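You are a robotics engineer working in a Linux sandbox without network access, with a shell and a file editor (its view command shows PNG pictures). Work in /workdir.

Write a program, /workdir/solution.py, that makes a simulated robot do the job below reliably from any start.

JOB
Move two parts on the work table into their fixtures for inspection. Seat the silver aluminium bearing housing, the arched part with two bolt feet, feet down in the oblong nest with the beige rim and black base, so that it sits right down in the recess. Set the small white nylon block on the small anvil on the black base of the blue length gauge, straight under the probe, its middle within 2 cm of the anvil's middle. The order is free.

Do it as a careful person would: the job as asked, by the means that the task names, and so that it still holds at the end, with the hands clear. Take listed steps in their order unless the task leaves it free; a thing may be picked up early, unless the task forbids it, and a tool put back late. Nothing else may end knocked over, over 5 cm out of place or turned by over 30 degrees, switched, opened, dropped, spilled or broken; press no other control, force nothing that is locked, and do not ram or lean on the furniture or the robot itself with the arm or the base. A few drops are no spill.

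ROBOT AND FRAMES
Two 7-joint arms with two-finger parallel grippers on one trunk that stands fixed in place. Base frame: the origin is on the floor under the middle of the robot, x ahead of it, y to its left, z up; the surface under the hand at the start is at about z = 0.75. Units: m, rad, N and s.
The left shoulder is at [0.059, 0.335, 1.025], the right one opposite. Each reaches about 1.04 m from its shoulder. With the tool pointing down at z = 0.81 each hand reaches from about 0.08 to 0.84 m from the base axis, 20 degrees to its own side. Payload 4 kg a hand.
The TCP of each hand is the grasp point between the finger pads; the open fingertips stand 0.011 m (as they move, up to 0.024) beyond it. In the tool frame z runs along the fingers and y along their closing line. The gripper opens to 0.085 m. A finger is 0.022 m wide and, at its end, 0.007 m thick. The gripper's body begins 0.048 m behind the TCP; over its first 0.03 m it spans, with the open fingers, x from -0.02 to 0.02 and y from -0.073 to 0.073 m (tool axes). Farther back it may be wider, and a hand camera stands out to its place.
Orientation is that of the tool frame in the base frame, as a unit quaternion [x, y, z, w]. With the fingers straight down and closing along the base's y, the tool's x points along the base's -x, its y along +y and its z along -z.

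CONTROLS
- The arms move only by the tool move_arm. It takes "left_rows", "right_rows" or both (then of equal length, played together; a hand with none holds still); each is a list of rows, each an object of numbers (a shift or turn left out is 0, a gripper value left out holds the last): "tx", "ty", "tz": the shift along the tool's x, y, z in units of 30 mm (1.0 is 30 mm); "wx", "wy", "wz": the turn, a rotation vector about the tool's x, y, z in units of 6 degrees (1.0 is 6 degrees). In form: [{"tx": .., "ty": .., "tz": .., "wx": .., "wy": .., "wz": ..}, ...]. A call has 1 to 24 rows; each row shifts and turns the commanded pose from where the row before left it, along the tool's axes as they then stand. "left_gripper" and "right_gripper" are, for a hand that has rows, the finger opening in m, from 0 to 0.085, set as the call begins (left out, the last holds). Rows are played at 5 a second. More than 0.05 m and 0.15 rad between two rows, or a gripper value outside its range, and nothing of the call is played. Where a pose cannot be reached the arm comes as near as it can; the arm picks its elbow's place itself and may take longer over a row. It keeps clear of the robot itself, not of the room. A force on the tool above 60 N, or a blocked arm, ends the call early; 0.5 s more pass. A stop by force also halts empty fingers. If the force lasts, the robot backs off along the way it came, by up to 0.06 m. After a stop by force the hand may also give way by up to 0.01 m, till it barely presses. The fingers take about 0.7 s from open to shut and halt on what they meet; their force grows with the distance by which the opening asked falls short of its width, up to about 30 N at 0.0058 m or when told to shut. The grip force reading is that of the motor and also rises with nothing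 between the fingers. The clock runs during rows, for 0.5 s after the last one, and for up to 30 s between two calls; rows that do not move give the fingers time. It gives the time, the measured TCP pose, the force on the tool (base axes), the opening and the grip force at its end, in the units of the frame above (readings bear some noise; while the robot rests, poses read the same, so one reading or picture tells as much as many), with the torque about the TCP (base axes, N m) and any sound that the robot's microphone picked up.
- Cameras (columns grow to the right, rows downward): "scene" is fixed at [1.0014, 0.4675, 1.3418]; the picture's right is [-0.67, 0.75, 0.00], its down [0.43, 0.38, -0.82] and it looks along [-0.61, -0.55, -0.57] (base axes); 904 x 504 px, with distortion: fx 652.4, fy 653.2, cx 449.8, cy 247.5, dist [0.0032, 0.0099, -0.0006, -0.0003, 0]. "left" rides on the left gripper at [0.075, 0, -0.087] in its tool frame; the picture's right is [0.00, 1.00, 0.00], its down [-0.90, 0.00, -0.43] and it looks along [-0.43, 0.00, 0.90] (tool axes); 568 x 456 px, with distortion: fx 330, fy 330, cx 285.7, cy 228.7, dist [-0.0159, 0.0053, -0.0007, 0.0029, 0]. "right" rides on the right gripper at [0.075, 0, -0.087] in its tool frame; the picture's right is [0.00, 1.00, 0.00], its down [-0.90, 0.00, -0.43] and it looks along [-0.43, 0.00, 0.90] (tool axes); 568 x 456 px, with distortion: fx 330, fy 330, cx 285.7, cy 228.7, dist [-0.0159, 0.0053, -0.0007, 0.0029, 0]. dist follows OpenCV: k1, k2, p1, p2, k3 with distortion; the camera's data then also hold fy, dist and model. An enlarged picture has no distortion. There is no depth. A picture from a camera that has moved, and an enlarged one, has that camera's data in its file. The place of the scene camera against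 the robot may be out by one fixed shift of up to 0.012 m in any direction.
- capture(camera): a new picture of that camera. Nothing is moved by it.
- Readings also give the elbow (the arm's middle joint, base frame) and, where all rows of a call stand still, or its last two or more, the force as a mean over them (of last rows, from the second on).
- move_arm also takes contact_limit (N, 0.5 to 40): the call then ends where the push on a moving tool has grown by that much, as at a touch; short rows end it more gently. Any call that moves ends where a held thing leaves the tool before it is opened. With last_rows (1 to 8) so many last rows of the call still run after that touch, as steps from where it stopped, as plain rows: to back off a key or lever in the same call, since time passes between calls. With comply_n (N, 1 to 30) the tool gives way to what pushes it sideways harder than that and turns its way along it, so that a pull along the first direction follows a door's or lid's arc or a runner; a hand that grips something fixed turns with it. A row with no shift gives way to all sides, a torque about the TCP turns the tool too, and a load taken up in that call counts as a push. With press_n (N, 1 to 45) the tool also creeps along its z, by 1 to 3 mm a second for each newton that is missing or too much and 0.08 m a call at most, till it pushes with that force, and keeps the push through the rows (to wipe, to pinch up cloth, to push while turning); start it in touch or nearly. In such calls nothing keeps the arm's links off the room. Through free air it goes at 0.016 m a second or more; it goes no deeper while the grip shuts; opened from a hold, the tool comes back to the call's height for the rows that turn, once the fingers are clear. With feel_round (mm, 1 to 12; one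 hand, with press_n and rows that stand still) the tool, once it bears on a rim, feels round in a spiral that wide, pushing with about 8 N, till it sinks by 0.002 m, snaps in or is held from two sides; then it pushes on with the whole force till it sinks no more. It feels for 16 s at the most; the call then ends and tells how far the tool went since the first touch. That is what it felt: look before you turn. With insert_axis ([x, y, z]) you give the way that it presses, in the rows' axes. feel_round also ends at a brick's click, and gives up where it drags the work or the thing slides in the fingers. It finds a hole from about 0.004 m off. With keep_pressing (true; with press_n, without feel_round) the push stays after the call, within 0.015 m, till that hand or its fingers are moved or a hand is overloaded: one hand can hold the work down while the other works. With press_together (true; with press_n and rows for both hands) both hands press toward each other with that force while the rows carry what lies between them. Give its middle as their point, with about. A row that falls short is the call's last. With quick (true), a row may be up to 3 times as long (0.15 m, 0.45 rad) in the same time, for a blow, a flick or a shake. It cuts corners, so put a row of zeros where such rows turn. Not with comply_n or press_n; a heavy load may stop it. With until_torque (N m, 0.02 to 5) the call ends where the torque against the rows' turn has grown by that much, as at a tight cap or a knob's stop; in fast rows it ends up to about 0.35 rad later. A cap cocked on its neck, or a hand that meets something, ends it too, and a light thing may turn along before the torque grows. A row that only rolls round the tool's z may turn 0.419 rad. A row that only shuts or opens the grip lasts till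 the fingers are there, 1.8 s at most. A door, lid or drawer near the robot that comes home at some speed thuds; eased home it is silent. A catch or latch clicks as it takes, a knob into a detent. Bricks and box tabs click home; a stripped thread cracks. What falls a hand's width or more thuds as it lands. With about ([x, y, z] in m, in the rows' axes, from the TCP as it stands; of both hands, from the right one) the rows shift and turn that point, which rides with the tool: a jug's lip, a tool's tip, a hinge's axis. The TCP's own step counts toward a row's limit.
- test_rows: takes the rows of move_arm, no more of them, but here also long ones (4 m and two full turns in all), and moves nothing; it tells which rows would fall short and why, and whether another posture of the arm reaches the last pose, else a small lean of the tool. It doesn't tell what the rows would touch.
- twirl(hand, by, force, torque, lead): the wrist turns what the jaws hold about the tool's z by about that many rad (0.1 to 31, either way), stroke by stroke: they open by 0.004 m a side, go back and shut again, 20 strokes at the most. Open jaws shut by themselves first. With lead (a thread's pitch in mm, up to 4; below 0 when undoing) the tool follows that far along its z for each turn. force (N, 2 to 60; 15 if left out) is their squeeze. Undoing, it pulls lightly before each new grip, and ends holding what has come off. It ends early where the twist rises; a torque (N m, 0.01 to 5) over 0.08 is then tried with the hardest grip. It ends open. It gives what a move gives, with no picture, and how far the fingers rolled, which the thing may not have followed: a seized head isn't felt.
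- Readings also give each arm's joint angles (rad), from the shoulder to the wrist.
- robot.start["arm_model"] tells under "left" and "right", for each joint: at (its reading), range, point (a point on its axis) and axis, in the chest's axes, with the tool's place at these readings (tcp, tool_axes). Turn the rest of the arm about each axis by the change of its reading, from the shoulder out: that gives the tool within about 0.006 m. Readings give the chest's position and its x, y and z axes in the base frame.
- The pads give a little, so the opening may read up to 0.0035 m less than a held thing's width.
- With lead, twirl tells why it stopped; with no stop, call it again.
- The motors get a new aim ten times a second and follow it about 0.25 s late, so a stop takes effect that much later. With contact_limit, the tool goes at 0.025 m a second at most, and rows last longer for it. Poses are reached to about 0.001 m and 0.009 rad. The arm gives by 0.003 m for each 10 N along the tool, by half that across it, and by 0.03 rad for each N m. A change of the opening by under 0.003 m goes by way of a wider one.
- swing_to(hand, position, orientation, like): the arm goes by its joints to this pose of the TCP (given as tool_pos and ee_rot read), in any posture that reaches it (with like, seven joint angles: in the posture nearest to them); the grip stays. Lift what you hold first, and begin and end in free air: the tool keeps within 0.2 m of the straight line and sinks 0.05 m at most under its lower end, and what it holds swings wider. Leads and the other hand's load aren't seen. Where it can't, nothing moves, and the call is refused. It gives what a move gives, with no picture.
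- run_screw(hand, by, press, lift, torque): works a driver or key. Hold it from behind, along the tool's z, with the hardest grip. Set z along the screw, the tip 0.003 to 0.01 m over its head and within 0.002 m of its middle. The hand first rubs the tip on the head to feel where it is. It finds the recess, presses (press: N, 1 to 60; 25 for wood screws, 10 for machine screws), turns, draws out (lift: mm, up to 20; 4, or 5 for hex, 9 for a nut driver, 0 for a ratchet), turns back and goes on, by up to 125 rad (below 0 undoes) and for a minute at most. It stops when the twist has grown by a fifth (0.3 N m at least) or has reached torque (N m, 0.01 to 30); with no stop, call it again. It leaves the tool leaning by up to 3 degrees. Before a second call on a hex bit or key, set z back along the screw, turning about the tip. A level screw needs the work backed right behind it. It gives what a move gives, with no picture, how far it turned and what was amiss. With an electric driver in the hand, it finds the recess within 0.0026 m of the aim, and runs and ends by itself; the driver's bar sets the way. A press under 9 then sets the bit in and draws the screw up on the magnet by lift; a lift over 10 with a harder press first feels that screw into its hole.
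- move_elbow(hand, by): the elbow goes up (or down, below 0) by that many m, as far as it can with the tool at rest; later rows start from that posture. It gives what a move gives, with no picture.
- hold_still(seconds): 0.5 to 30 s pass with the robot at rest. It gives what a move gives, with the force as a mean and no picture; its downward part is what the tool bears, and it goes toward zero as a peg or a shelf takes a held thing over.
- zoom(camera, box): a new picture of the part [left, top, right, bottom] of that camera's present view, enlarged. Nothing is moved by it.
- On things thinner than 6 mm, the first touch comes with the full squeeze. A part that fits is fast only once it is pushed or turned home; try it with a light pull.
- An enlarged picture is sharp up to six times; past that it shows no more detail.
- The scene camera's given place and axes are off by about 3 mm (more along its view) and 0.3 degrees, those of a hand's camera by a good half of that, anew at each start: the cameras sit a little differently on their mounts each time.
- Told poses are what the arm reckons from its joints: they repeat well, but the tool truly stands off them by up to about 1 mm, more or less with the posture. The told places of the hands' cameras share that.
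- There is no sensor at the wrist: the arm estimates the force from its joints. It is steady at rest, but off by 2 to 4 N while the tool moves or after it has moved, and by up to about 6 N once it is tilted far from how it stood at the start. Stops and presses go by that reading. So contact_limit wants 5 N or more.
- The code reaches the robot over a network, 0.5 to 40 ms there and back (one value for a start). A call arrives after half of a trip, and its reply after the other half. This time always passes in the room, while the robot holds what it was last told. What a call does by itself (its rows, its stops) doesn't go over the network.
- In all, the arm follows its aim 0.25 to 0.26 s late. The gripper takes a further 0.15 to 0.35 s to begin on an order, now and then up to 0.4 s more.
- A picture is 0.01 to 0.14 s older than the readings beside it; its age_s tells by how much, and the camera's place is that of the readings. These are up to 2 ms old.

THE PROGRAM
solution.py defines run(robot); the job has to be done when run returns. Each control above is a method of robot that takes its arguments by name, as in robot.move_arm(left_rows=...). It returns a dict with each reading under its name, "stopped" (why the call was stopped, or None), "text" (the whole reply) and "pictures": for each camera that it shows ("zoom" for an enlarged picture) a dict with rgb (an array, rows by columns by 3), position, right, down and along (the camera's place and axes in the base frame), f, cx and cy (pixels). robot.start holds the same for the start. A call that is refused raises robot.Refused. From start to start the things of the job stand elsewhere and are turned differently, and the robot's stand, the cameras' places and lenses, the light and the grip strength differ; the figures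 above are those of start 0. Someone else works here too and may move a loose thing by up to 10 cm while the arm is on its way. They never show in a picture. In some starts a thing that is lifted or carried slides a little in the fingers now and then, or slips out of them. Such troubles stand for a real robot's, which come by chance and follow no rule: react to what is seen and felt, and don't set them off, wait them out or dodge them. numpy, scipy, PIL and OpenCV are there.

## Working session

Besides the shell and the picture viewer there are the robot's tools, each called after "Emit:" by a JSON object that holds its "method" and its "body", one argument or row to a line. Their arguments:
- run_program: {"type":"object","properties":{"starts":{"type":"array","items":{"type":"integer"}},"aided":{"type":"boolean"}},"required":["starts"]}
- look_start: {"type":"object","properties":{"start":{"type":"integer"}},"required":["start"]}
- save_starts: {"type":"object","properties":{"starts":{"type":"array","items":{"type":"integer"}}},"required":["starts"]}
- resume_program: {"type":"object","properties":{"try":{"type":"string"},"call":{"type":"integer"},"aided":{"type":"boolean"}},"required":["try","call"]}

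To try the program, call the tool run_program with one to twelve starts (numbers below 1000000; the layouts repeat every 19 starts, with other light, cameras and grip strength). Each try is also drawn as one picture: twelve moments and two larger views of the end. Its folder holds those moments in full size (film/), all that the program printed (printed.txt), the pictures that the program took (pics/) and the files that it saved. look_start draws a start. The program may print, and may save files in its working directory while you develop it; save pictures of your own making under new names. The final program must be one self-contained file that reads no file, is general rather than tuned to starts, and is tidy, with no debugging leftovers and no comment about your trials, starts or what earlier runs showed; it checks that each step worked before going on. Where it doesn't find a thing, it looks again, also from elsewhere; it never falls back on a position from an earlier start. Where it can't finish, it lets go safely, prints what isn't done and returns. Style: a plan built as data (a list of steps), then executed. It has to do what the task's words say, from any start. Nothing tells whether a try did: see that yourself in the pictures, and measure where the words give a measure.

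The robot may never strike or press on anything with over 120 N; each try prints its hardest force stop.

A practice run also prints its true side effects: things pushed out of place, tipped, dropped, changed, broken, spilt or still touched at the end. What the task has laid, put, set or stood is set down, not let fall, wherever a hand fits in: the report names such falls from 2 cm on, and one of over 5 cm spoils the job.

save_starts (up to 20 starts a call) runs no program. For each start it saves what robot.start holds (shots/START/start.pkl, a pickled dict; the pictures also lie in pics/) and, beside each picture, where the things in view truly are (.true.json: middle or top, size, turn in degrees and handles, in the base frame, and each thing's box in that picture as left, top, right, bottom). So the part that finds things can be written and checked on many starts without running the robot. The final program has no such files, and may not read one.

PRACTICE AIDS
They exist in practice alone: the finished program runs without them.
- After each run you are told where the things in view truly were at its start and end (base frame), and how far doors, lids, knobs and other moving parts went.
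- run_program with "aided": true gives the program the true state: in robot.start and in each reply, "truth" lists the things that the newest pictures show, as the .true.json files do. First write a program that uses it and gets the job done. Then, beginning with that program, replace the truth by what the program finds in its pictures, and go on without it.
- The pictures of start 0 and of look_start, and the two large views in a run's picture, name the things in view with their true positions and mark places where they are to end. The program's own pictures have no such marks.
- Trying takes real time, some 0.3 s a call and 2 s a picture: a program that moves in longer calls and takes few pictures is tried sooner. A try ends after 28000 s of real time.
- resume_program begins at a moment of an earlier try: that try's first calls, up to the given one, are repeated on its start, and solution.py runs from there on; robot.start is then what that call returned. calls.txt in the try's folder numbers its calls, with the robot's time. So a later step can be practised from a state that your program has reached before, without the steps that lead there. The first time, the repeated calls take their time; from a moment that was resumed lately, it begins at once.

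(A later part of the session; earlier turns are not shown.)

View /workdir/dev/sc2.png

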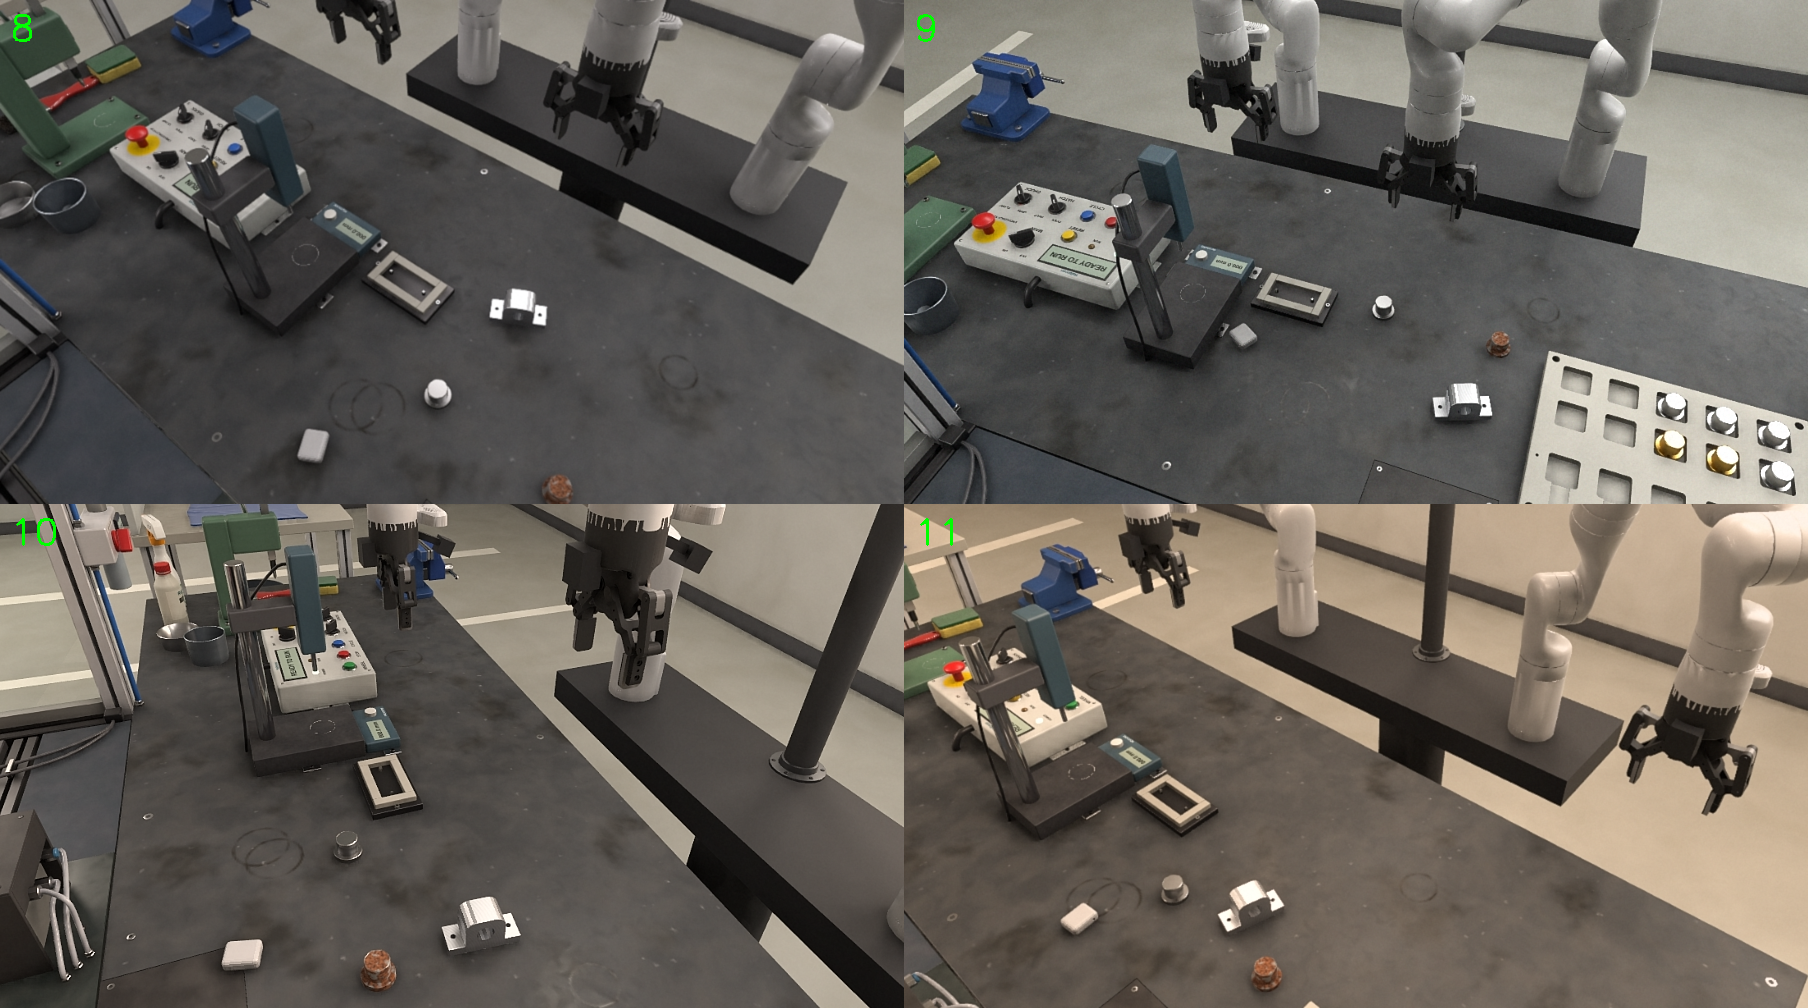

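View /workdir/dev/sc3.png

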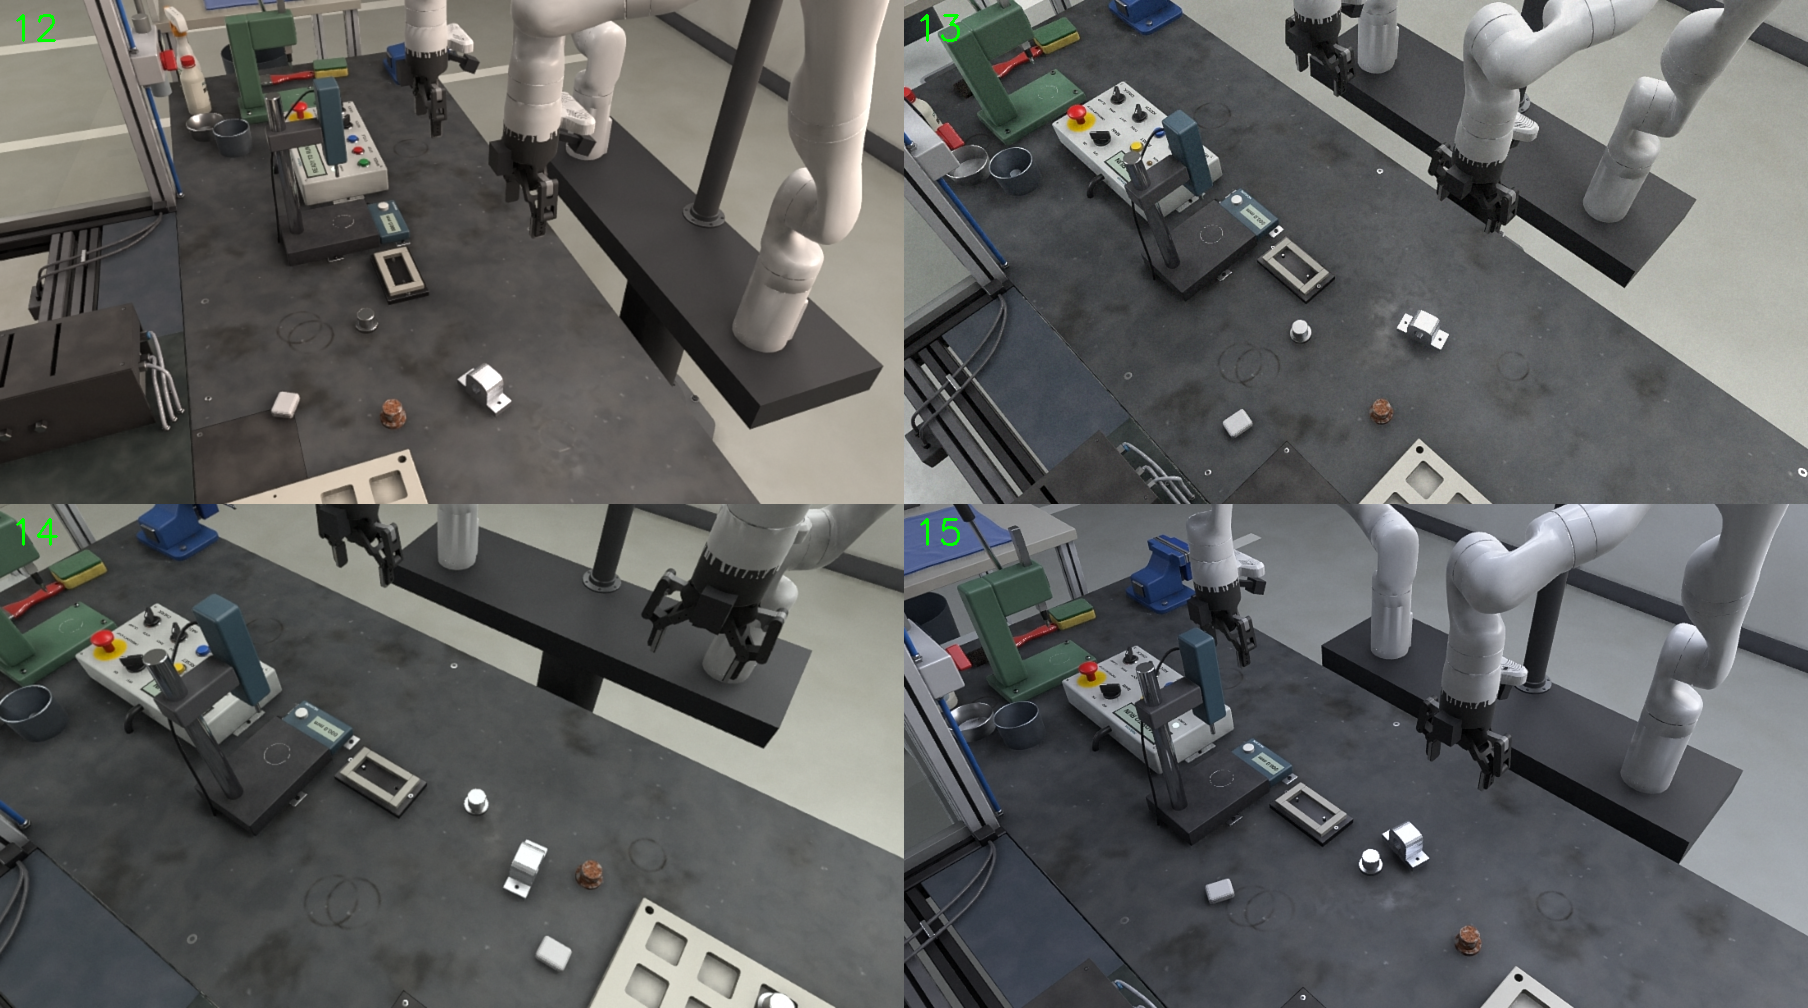

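View /workdir/dev/sc4.png

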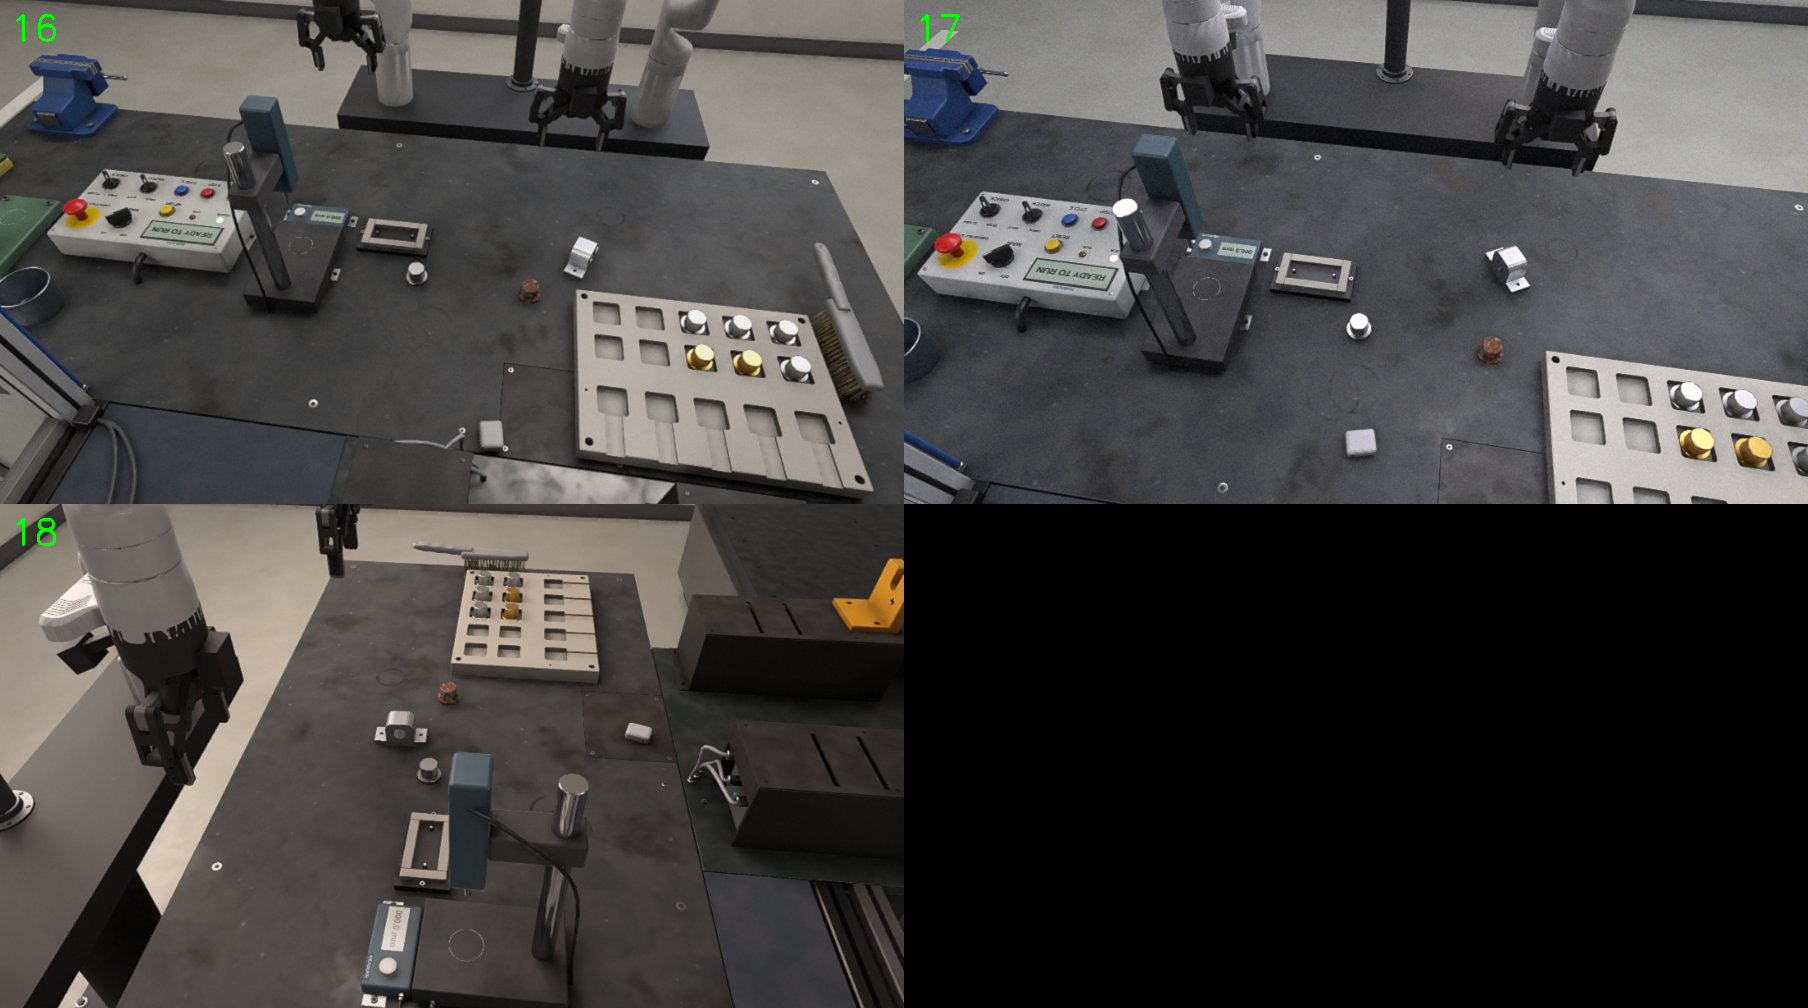

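```bash
cd /workdir; cat > solution.py <<'E'
import numpy as np, pickle, time
from scipy.spatial.transform import Rotation as Rot
DOWN=np.diag([-1.,1,-1])
def run(robot):
    st={'r':robot.start}
    def pose(h):
        r=st['r']; return np.array(r[h+'_tool_pos']),Rot.from_quat(r[h+'_ee_rot']).as_matrix()
    def goto(h,p,R,step=0.04,**kw):
        p0,R0=pose(h); p=np.array(p)
        w=Rot.from_matrix(R0.T@R).as_rotvec()
        n=int(max(1,np.ceil(np.linalg.norm(p-p0)/step),np.ceil(np.linalg.norm(w)/0.12)))
        rows=[]
        for i in range(n):
            Ri=R0@Rot.from_rotvec(w*i/n).as_matrix()
            t=Ri.T@(p-p0)/n/0.03; ww=w/n/np.radians(6)
            rows.append(dict(zip(('tx','ty','tz','wx','wy','wz'),map(float,[*t,*ww]))))
        for k in range(0,n,24):
            st['r']=robot.move_arm(**{h+'_rows':rows[k:k+24]},**kw)
        p1,R1=pose(h)
        print('goto',h,p,'err',np.round((p1-p)*1000,1),np.round(np.degrees(Rot.from_matrix(R1@R.T).as_rotvec()),2),st['r']['stopped'],list(st['r']['pictures']),st['r'][h+'_wrist_force'],st['r']['time'])
    P={}
    def cap(name,c):
        r=robot.capture(camera=c); P[name]=r['pictures'][c]
        if len(P)<3: print(r['text'],list(r))
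    def zoom(name,c,box):
        r=robot.zoom(camera=c,box=box); P[name]=r['pictures']['zoom']
        print(name,{k:(v if k!='rgb' else v.shape) for k,v in P[name].items()},r['text'],list(r))
    zoom('s_gauge','scene',[50,30,350,350])
    zoom('s_nest','scene',[250,250,400,360])
    zoom('s_hous','scene',[470,400,620,504])
    goto('left',[0.618,0.243,0.88],DOWN)
    print(st['r']['text'])
    goto('left',[0.618,0.243,0.88],DOWN)
    cap('h1','left')
    zoom('h1z','left',[170,50,400,250])
    goto('left',[0.618,0.243,0.83],DOWN)
    cap('h2','left')
    goto('left',[0.618,0.243,0.88],DOWN)
    goto('right',[0.35,-0.35,1.05],DOWN)
    goto('left',[0.58,-0.12,0.88],DOWN)
    goto('left',[0.58,-0.12,0.88],DOWN)
    cap('n1','left')
    zoom('n1z','left',[150,40,420,250])
    goto('left',[0.58,-0.12,0.82],DOWN)
    cap('n2','left')
    zoom('n2z','left',[100,60,470,330])
    goto('left',[0.45,0.05,0.95],DOWN)
    # right camera looks at left hand from the side
    Rr=Rot.from_euler('z',90,degrees=True).as_matrix()@Rot.from_euler('y',-64,degrees=True).as_matrix()@DOWN
    goto('right',[0.42,-0.25,1.08],Rr)
    cap('hand1','right')
    zoom('hand1z','right',[110,60,460,400])
    goto('left',[0.45,0.05,0.95],Rot.from_euler('z',-90,degrees=True).as_matrix()@DOWN)
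    zoom('hand2z','right',[110,60,460,400])
    st['r']=robot.move_arm(left_rows=[{}]*5,left_gripper=0.05)
    zoom('hand3z','right',[110,60,460,400])
    st['r']=robot.move_arm(left_rows=[{}]*5,left_gripper=0.034)
    zoom('hand4z','right',[110,60,460,400])
    print(st['r']['text'])
    goto('left',[0.45,0.05,0.95],DOWN)
    zoom('hand5z','right',[110,60,460,400])
    Rl=Rot.from_euler('z',-90,degrees=True).as_matrix()@Rot.from_euler('y',-55,degrees=True).as_matrix()@DOWN
    goto('left',[0.65,-0.05,0.93],Rl,left_gripper=0.085)
    cap('g1','left')
    zoom('g1z','left',[110,20,460,380])
    print(robot.test_rows(left_rows=[{'tz':20},{'tx':3}]))
    pickle.dump(P,open('P.pkl','wb'))
E
```

```text
(no output)
```

Emit:
{"method": "run_program", "body": {
  "starts": [0],
  "aided": true
}}

```text
start 0: the program ran to its end; ended at 32 s after 34 calls; force stops 0; side effects: none; picture: runs/002_start0/film.png
truly, at the start (base frame, m): aluminium bearing housing middle [0.618, 0.243, 0.775], turned 93.0 degrees; housing nest top [0.58, -0.12, 0.762], turned -90.0 degrees; housing nest middle [0.58, -0.12, 0.761], turned -90.0 degrees; white nylon block middle [0.643, -0.165, 0.758], turned -94.0 degrees; gauge anvil top [0.65, -0.285, 0.785], turned -90.0 degrees; gauge probe middle [0.65, -0.285, 0.975], slid to 0.0 (shut 0.0, open 0.11); white measure button middle [0.556, -0.32, 0.776], slid to -0.0 (shut 0.0, open 0.004); green wheel button middle [0.565, -0.445, 0.814], slid to -0.0 (shut 0.0, open 0.004); red stop button middle [0.565, -0.5, 0.814], slid to -0.0 (shut 0.0, open 0.004); rusty spigot middle [0.532, 0.25, 0.765], turned -90.0 degrees; steel spigot middle [0.522, 0.04, 0.765], turned -90.0 degrees; blue cycle button middle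 [0.565, -0.555, 0.814], slid to -0.0 (shut 0.0, open 0.004); yellow reset button middle [0.624, -0.555, 0.814], slid to -0.0 (shut 0.0, open 0.004); hatch switch middle [0.565, -0.625, 0.822], turned to 0.0 degrees (shut 0.0, open 90.0)
truly, at the end (base frame, m): aluminium bearing housing middle [0.618, 0.243, 0.775], turned 93.0 degrees; housing nest top [0.58, -0.12, 0.762], turned -90.0 degrees; housing nest middle [0.58, -0.12, 0.761], turned -90.0 degrees; white nylon block middle [0.643, -0.165, 0.758], turned -94.0 degrees; gauge anvil top [0.65, -0.285, 0.785], turned -90.0 degrees; steel spigot middle [0.522, 0.04, 0.765], turned -90.0 degrees; gauge probe middle [0.65, -0.285, 0.975], slid to 0.0 (shut 0.0, open 0.11); rusty spigot middle [0.532, 0.25, 0.765], turned -90.0 degrees; white measure button middle [0.556, -0.32, 0.776], slid to -0.0 (shut 0.0, open 0.004); green wheel button middle [0.565, -0.445, 0.814], slid to -0.0 (shut 0.0, open 0.004); red stop button middle [0.565, -0.5, 0.814], slid to -0.0 (shut 0.0, open 0.004); blue cycle button middle [0.565, -0.555, 0.814], slid to -0.0 (shut 0.0, open 0.004)
truly, parts that move: gauge probe slides from 0 (shut) to 110 (open) mm: 0 at the start, 0 to 0 on the way, 0 at the end; white measure button slides from 0 (shut) to 4 (open) mm: -0 at the start, -0 to -0 on the way, -0 at the end; green wheel button slides from 0 (shut) to 4 (open) mm: -0 at the start, -0 to -0 on the way, -0 at the end; red stop button slides from 0 (shut) to 4 (open) mm: -0 at the start, -0 to -0 on the way, -0 at the end; blue cycle button slides from 0 (shut) to 4 (open) mm: -0 at the start, -0 to -0 on the way, -0 at the end; yellow reset button slides from 0 (shut) to 4 (open) mm: -0 at the start, -0 to -0 on the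 way, -0 at the end; hatch switch turns from 0 (shut) to 90 (open) degrees: 0 at the start, 0 to 0 on the way, 0 at the end
0.1376]), 'down': array([ 0.2479, -0.2954,  0.9227]), 'along': array([ 0.2807, -0.8897, -0.3602]), 'f': 411.0, 'cx': 286.3, 'cy': 262.4, 'age_s': 0.037, 'rgb': (453, 568, 3)} 1.25 times; it has an f, cx and cy of its own ['stopped', 'text', '1.25 times; it has an f, cx and cy of its own', 'truth', 'pictures']
{'stopped': None, 'text': 'left hand would fall short: row 1, 2 (row 1: joint 7 at its end (1 is at the shoulder); short by 0.514 m and 0.0 rad; no clear posture reaches the last pose from here)', 'left hand would fall short': 'row 1, 2 (row 1: joint 7 at its end (1 is at the shoulder); short by 0.514 m and 0.0 rad; no clear posture reaches the last pose from here)', 'truth': [{'name': 'aluminium bearing housing', 'centre': [0.618, 0.243, 0.775], 'size': [0.09, 0.036, 0.05], 'yaw': 93.0, 'tilt': 0, 'foot_top_z': [0.75, 0.8]}, {'name': 'housing nest', 'top': [0.58, -0.12, 0.762], 'size': [0.091, 0.037], 'yaw': -90.0}, {'name': 'housing nest', 'centre': [0.58, -0.12, 0.761], 'size': [0.14, 0.08, 0.022], 'yaw': -90.0, 'tilt': 0, 'foot_top_z': [0.75, 0.772]}, {'name': 'white nylon block', 'centre': [0.643, -0.165, 0.758], 'size': [0.034, 0.042, 0.016], 'yaw': -94.0, 'tilt': 0, 'foot_top_z': [0.75, 0.766]}, {'name': 'gauge anvil', 'top': [0.65, -0.285, 0.785], 'size': [0.032, 0.032], 'yaw': -90.0}, {'name': 'steel spigot', 'centre': [0.522, 0.04, 0.765], 'size': [0.04, 0.04, 0.03], 'yaw': -90.0, 'tilt': 0, 'foot_top_z': [0.75, 0.78]}, {'name': 'gauge probe', 'centre': [0.65, -0.285, 0.975], 'moves': 'slides', 'axis': [0.0, 0.0, -1.0], 'now': 0.0, 'shut_open': [0.0, 0.11]}, {'name': 'rusty spigot', 'centre': [0.532, 0.25, 0.765], 'size': [0.04, 0.04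, 0.03], 'yaw': -90.0, 'tilt': 0, 'foot_top_z': [0.75, 0.78]}, {'name': 'white measure button', 'centre': [0.556, -0.32, 0.776], 'handles': [[0.556, -0.32, 0.781]], 'moves': 'slides', 'axis': [0.0, 0.0, -1.0], 'now': -0.0, 'shut_open': [0.0, 0.004]}, {'name': 'green wheel button', 'centre': [0.565, -0.445, 0.814], 'handles': [[0.565, -0.445, 0.819]], 'moves': 'slides', 'axis': [0.0, 0.0, -1.0], 'now': -0.0, 'shut_open': [0.0, 0.004]}, {'name': 'red stop button', 'centre': [0.565, -0.5, 0.814], 'handles': [[0.565, -0.5, 0.819]], 'moves': 'slides', 'axis': [0.0, 0.0, -1.0], 'now': -0.0, 'shut_open': [0.0, 0.004]}, {'name': 'blue cycle button', 'centre': [0.565, -0.555, 0.814], 'handles': [[0.565, -0.555, 0.819]], 'moves': 'slides', 'axis': [0.0, 0.0, -1.0], 'now': -0.0, 'shut_open': [0.0, 0.004]}], 'pictures': {}}
```

```bash
cd /workdir; ls runs/002_start0 runs/002_start0/pics; cut -c1-330 runs/002_start0/printed.txt | head -90; cat runs/002_start0/calls.txt | cut -c1-150 | head -12
```

```text
runs/002_start0:
P.pkl
calls.txt
film
film.png
pics
printed.txt
solution.py

runs/002_start0/pics:
000_left.json
000_left.png
000_right.json
000_right.png
000_scene.json
000_scene.png
001_zoom.json
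001_zoom.png
002_zoom.json
002_zoom.png
003_zoom.json
003_zoom.png
006_left.json
006_left.png
007_zoom.json
007_zoom.png
009_left.json
009_left.png
015_left.json
015_left.png
016_zoom.json
016_zoom.png
018_left.json
018_left.png
019_zoom.json
019_zoom.png
023_right.json
023_right.png
024_zoom.json
024_zoom.png
027_zoom.json
027_zoom.png
029_zoom.json
029_zoom.png
031_zoom.json
031_zoom.png
034_zoom.json
034_zoom.png
036_left.json
036_left.png
037_zoom.json
037_zoom.png
s_gauge {'position': array([1.0014, 0.4675, 1.3418]), 'right': array([-0.6668,  0.7453,  0.    ]), 'down': array([ 0.4275,  0.3824, -0.8192]), 'along': array([-0.6105, -0.5462, -0.5736]), 'f': 1034.9, 'cx': 732.4, 'cy': 344.0, 'age_s': 0.023, 'rgb': (506, 904, 3)} 1.59 times; it has an f, cx and cy of its own ['stopped', 'text',
s_nest {'position': array([1.0014, 0.4675, 1.3418]), 'right': array([-0.6668,  0.7453,  0.    ]), 'down': array([ 0.4275,  0.3824, -0.8192]), 'along': array([-0.6105, -0.5462, -0.5736]), 'f': 3007.4, 'cx': 1026.9, 'cy': -11.8, 'age_s': 0.04, 'rgb': (506, 904, 3)} 4.61 times; it has an f, cx and cy of its own ['stopped', 'text', 
s_hous {'position': array([1.0014, 0.4675, 1.3418]), 'right': array([-0.6668,  0.7453,  0.    ]), 'down': array([ 0.4275,  0.3824, -0.8192]), 'along': array([-0.6105, -0.5462, -0.5736]), 'f': 3182.9, 'cx': -12.7, 'cy': -743.5, 'age_s': 0.047, 'rgb': (506, 904, 3)} 4.88 times; it has an f, cx and cy of its own ['stopped', 'text',
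goto left [0.618 0.243 0.88 ] err [ 0.   0.1 -0.4] [-0.11  0.11  0.  ] None [] [-0.2, -0.8, 1.0] 2.3
time: 2.3
left_tool_pos: [0.618, 0.2431, 0.8796]
left_ee_rot: [0.0, 1.0, -0.001, -0.001]
left_wrist_force: [-0.2, -0.8, 1.0]
left_moment: [0.05, -0.09, 0.06]
left_opening: 0.0852
left_grip_force: 0.1
left_joint angles: [-0.175, 0.848, -0.656, 1.283, 0.515, 1.182, 2.634]
left_elbow: [0.367, 0.391, 1.306]
right_tool_pos: [0.4589, -0.2915, 1.0493]
right_ee_rot: [0.001, 1.0, 0.0, 0.001]
right_wrist_force: [-0.6, 0.1, 0.4]
right_moment: [-0.08, -0.08, 0.02]
right_opening: 0.0852
right_grip_force: 0.0
right_joint angles: [-0.759, 0.63, -1.48, 1.559, 0.628, 1.527, 2.409]
right_elbow: [0.2281, -0.5051, 1.368]
left joints allow a turn about the tool's z of: [0.698, -6.283]
chest position: [-0.0001, 0.0001, 1.0248]
chest axes: [[1.0, 0.0, 0.0], [0.0, 1.0, 0.0], [0.0, 0.0, 1.0]]
goto left [0.618 0.243 0.88 ] err [-0.5 -0.2  0.2] [0. 0. 0.] None [] [-0.2, 0.9, 1.2] 3.0
h1z {'position': array([0.5415, 0.2434, 0.9666]), 'right': array([-1.e-04,  1.e+00, -7.e-04]), 'down': array([9.021e-01, 3.000e-04, 4.315e-01]), 'along': array([ 4.315e-01, -6.000e-04, -9.021e-01]), 'f': 742.9, 'cx': 286.9, 'cy': 404.8, 'age_s': 0.024, 'rgb': (453, 568, 3)} 2.25 times; it has an f, cx and cy of its own ['stopped
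goto left [0.618 0.243 0.83 ] err [ 0.8 -0.2  0.1] [0. 0. 0.] None [] [-0.8, 0.8, 1.8] 4.0
goto left [0.618 0.243 0.88 ] err [-0.8  0.7  0.1] [0. 0. 0.] None [] [-1.3, -0.7, 0.8] 5.0
goto right [ 0.35 -0.35  1.05] err [-0.1  0.  -0.2] [ 0.11 -0.34 -0.11] None [] [-0.3, -0.7, 0.3] 6.3
goto left [ 0.58 -0.12  0.88] err [ 1.   0.6 -1.4] [0.23 0.   0.11] None [] [-2.3, 0.2, 1.2] 8.8
goto left [ 0.58 -0.12  0.88] err [-1.2  0.   0. ] [0. 0. 0.] None [] [-0.4, -1.1, 0.9] 9.5
n1z {'position': array([ 0.503 , -0.1194,  0.9662]), 'right': array([-3.e-04,  1.e+00, -7.e-04]), 'down': array([9.020e-01, 6.000e-04, 4.316e-01]), 'along': array([ 4.316e-01, -4.000e-04, -9.020e-01]), 'f': 690.2, 'cx': 287.1, 'cy': 402.8, 'age_s': 0.045, 'rgb': (453, 568, 3)} 2.09 times; it has an f, cx and cy of its own ['stop
goto left [ 0.58 -0.12  0.82] err [ 0.9 -0.8 -0.1] [0. 0. 0.] None [] [-0.7, -0.3, 1.3] 10.5
n2z {'position': array([ 0.5049, -0.1199,  0.9065]), 'right': array([-3.e-04,  1.e+00, -6.e-04]), 'down': array([9.019e-01, 6.000e-04, 4.319e-01]), 'along': array([ 4.319e-01, -4.000e-04, -9.019e-01]), 'f': 503.1, 'cx': 286.8, 'cy': 278.2, 'age_s': 0.048, 'rgb': (453, 568, 3)} 1.52 times; it has an f, cx and cy of its own ['stop
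goto left [0.45 0.05 0.95] err [-1.3  1.7 -0.6] [-0.23 -0.23 -0.11] None [] [0.1, -1.0, 0.5] 12.5
goto right [ 0.42 -0.25  1.08] err [-6.3 -4.3 -1.4] [-3.35  3.43 -5.03] None [] [2.0, -1.8, 0.5] 16.2
hand1z {'position': array([ 0.4018, -0.3672,  1.0567]), 'right': array([-0.9944,  0.0886,  0.0562]), 'down': array([0.0621, 0.0651, 0.9959]), 'along': array([ 0.0845,  0.994 , -0.0703]), 'f': 435.2, 'cx': 286.3, 'cy': 224.4, 'age_s': 0.027, 'rgb': (453, 568, 3)} 1.32 times; it has an f, cx and cy of its own ['stopped', 'text', '
goto left [0.45 0.05 0.95] err [-0.2  0.1  0.6] [-0.41 -0.24  0.16] None [] [0.9, 1.0, 2.6] 19.9
hand2z {'position': array([ 0.4016, -0.3675,  1.057 ]), 'right': array([-0.9944,  0.0897,  0.0554]), 'down': array([0.0615, 0.0664, 0.9959]), 'along': array([ 0.0856,  0.9938, -0.0716]), 'f': 435.2, 'cx': 286.3, 'cy': 224.4, 'age_s': 0.038, 'rgb': (453, 568, 3)} 1.32 times; it has an f, cx and cy of its own ['stopped', 'text', '
hand3z {'position': array([ 0.4017, -0.3675,  1.0569]), 'right': array([-0.9944,  0.0896,  0.0559]), 'down': array([0.0619, 0.0661, 0.9959]), 'along': array([ 0.0854,  0.9938, -0.0713]), 'f': 435.2, 'cx': 286.3, 'cy': 224.4, 'age_s': 0.034, 'rgb': (453, 568, 3)} 1.32 times; it has an f, cx and cy of its own ['stopped', 'text', '
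hand4z {'position': array([ 0.4017, -0.3675,  1.0569]), 'right': array([-0.9944,  0.0896,  0.0559]), 'down': array([0.062 , 0.0661, 0.9959]), 'along': array([ 0.0855,  0.9938, -0.0713]), 'f': 435.2, 'cx': 286.3, 'cy': 224.4, 'age_s': 0.024, 'rgb': (453, 568, 3)} 1.32 times; it has an f, cx and cy of its own ['stopped', 'text', '
time: 24.8
left_tool_pos: [0.4492, 0.0491, 0.9507]
left_ee_rot: [0.707, 0.708, -0.001, 0.002]
left_wrist_force: [0.3, -1.5, 1.1]
left_mean force: [0.27, -1.9, 0.78]
left_moment: [0.14, -0.05, 0.01]
left_opening: 0.0344
left_grip_force: 0.0
left_joint angles: [0.047, 1.381, -2.049, 1.513, 1.389, 2.047, 3.061]
left_elbow: [0.472, 0.3259, 1.1099]
right_tool_pos: [0.4137, -0.2546, 1.0787]
right_ee_rot: [-0.572, 0.647, 0.358, 0.355]
right_wrist_force: [2.0, -1.1, 0.7]
right_mean force: [2.04, -1.17, 0.85]
right_moment: [-0.26, 0.15, 0.11]
right_opening: 0.0852
right_grip_force: 0.1
right_joint angles: [-0.52, 1.829, -3.06, 1.883, 1.126, 1.991, 3.06]
right_elbow: [0.404, -0.5481, 0.9179]
left joints allow a turn about the tool's z of: [0.0, -6.283]
chest position: [-0.0001, 0.0001, 1.0248]
chest axes: [[1.0, 0.0, 0.0], [0.0, 1.0, 0.0], [0.0, 0.0, 1.0]]
goto left [0.45 0.05 0.95] err [0.9 0.6 0.8] [ 0.   -0.11 -0.34] None [] [-2.1, -0.5, 1.9] 28.9
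hand5z {'position': array([ 0.4017, -0.3675,  1.0569]), 'right': array([-0.9944,  0.0896,  0.0559]), 'down': array([0.0619, 0.0661, 0.9959]), 'along': array([ 0.0854,  0.9938, -0.0713]), 'f': 435.2, 'cx': 286.3, 'cy': 224.4, 'age_s': 0.037, 'rgb': (453, 568, 3)} 1.32 times; it has an f, cx and cy of its own ['stopped', 'text', '
goto left [ 0.65 -0.05  0.93] err [-47.4  23.9   4.7] [10.35  9.99 19.55] None [] [0.2, 1.0, 2.1] 31.9
g1z {'position': array([0.5634, 0.0821, 0.9459]), 'right': array([ 0.9272,  0.3484, -0.1376]), 'down': array([ 0.2479, -0.2954,  0.9227]), 'along': array([ 0.2807, -0.8897, -0.3602]), 'f': 411.0, 'cx': 286.3, 'cy': 262.4, 'age_s': 0.037, 'rgb': (453, 568, 3)} 1.25 times; it has an f, cx and cy of its own ['stopped', 'text', '1.2
{'stopped': None, 'text': 'left hand would fall short: row 1, 2 (row 1: joint 7 at its end (1 is at the shoulder); short by 0.514 m and 0.0 rad; no clear posture reaches the last pose from here)', 'left hand would fall short': 'row 1, 2 (row 1: joint 7 at its end (1 is at the shoulder); short by 0.514 m and 0.0 rad; no clear pos
1 0.1 s zoom
2 0.1 s zoom
3 0.1 s zoom
4 2.3 s move_arm
5 3.0 s move_arm
6 3.0 s capture
7 3.1 s zoom
8 4.0 s move_arm
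9 4.0 s capture
10 5.0 s move_arm
11 6.3 s move_arm
12 8.8 s move_arm
```

View /workdir/runs/002_start0/film.png

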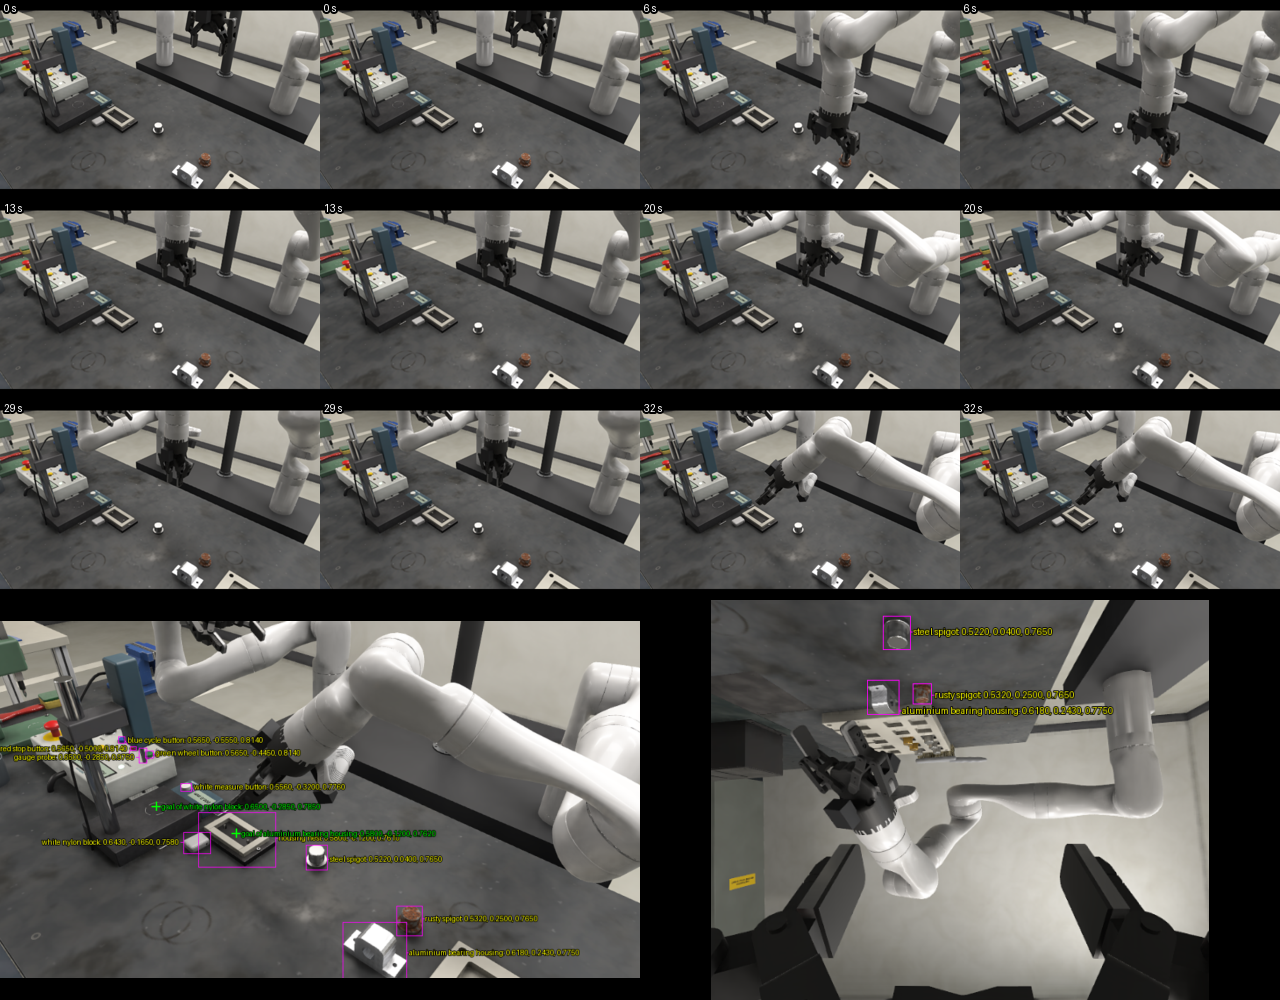

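```bash
cd /workdir; cat > dev/mont.py <<'E'
import cv2,numpy as np
def mont(ims,cols,path,size=None,labels=None):
    h=max(i.shape[0] for i in ims); w=max(i.shape[1] for i in ims)
    out=np.zeros((h*((len(ims)+cols-1)//cols),w*cols,3),np.uint8)
    for k,i in enumerate(ims):
        if i.ndim==2: i=np.dstack([i]*3)
        out[k//cols*h:k//cols*h+i.shape[0],k%cols*w:k%cols*w+i.shape[1]]=i
        if labels: cv2.putText(out,str(labels[k]),(k%cols*w+4,k//cols*h+18),0,0.6,(0,255,0),2)
    if size: out=cv2.resize(out,None,fx=size,fy=size,interpolation=cv2.INTER_AREA if size<1 else cv2.INTER_CUBIC)
    cv2.imwrite(path,out[:,:,::-1])
E
cd dev; python3 -c "
from mont import *
import pickle
P=pickle.load(open('../runs/002_start0/P.pkl','rb'))
mont([P[k]['rgb'] for k in ('h1','h1z','h2','n1','n1z','n2z')],3,'a.png')
mont([P[k]['rgb'] for k in ('s_gauge','s_nest','s_hous','g1z')],2,'b.png')
mont([P[k]['rgb'][::-1,::-1] for k in ('hand1z','hand2z','hand4z','hand5z')],2,'c.png',1.3)
"
```

```text
(no output)
```

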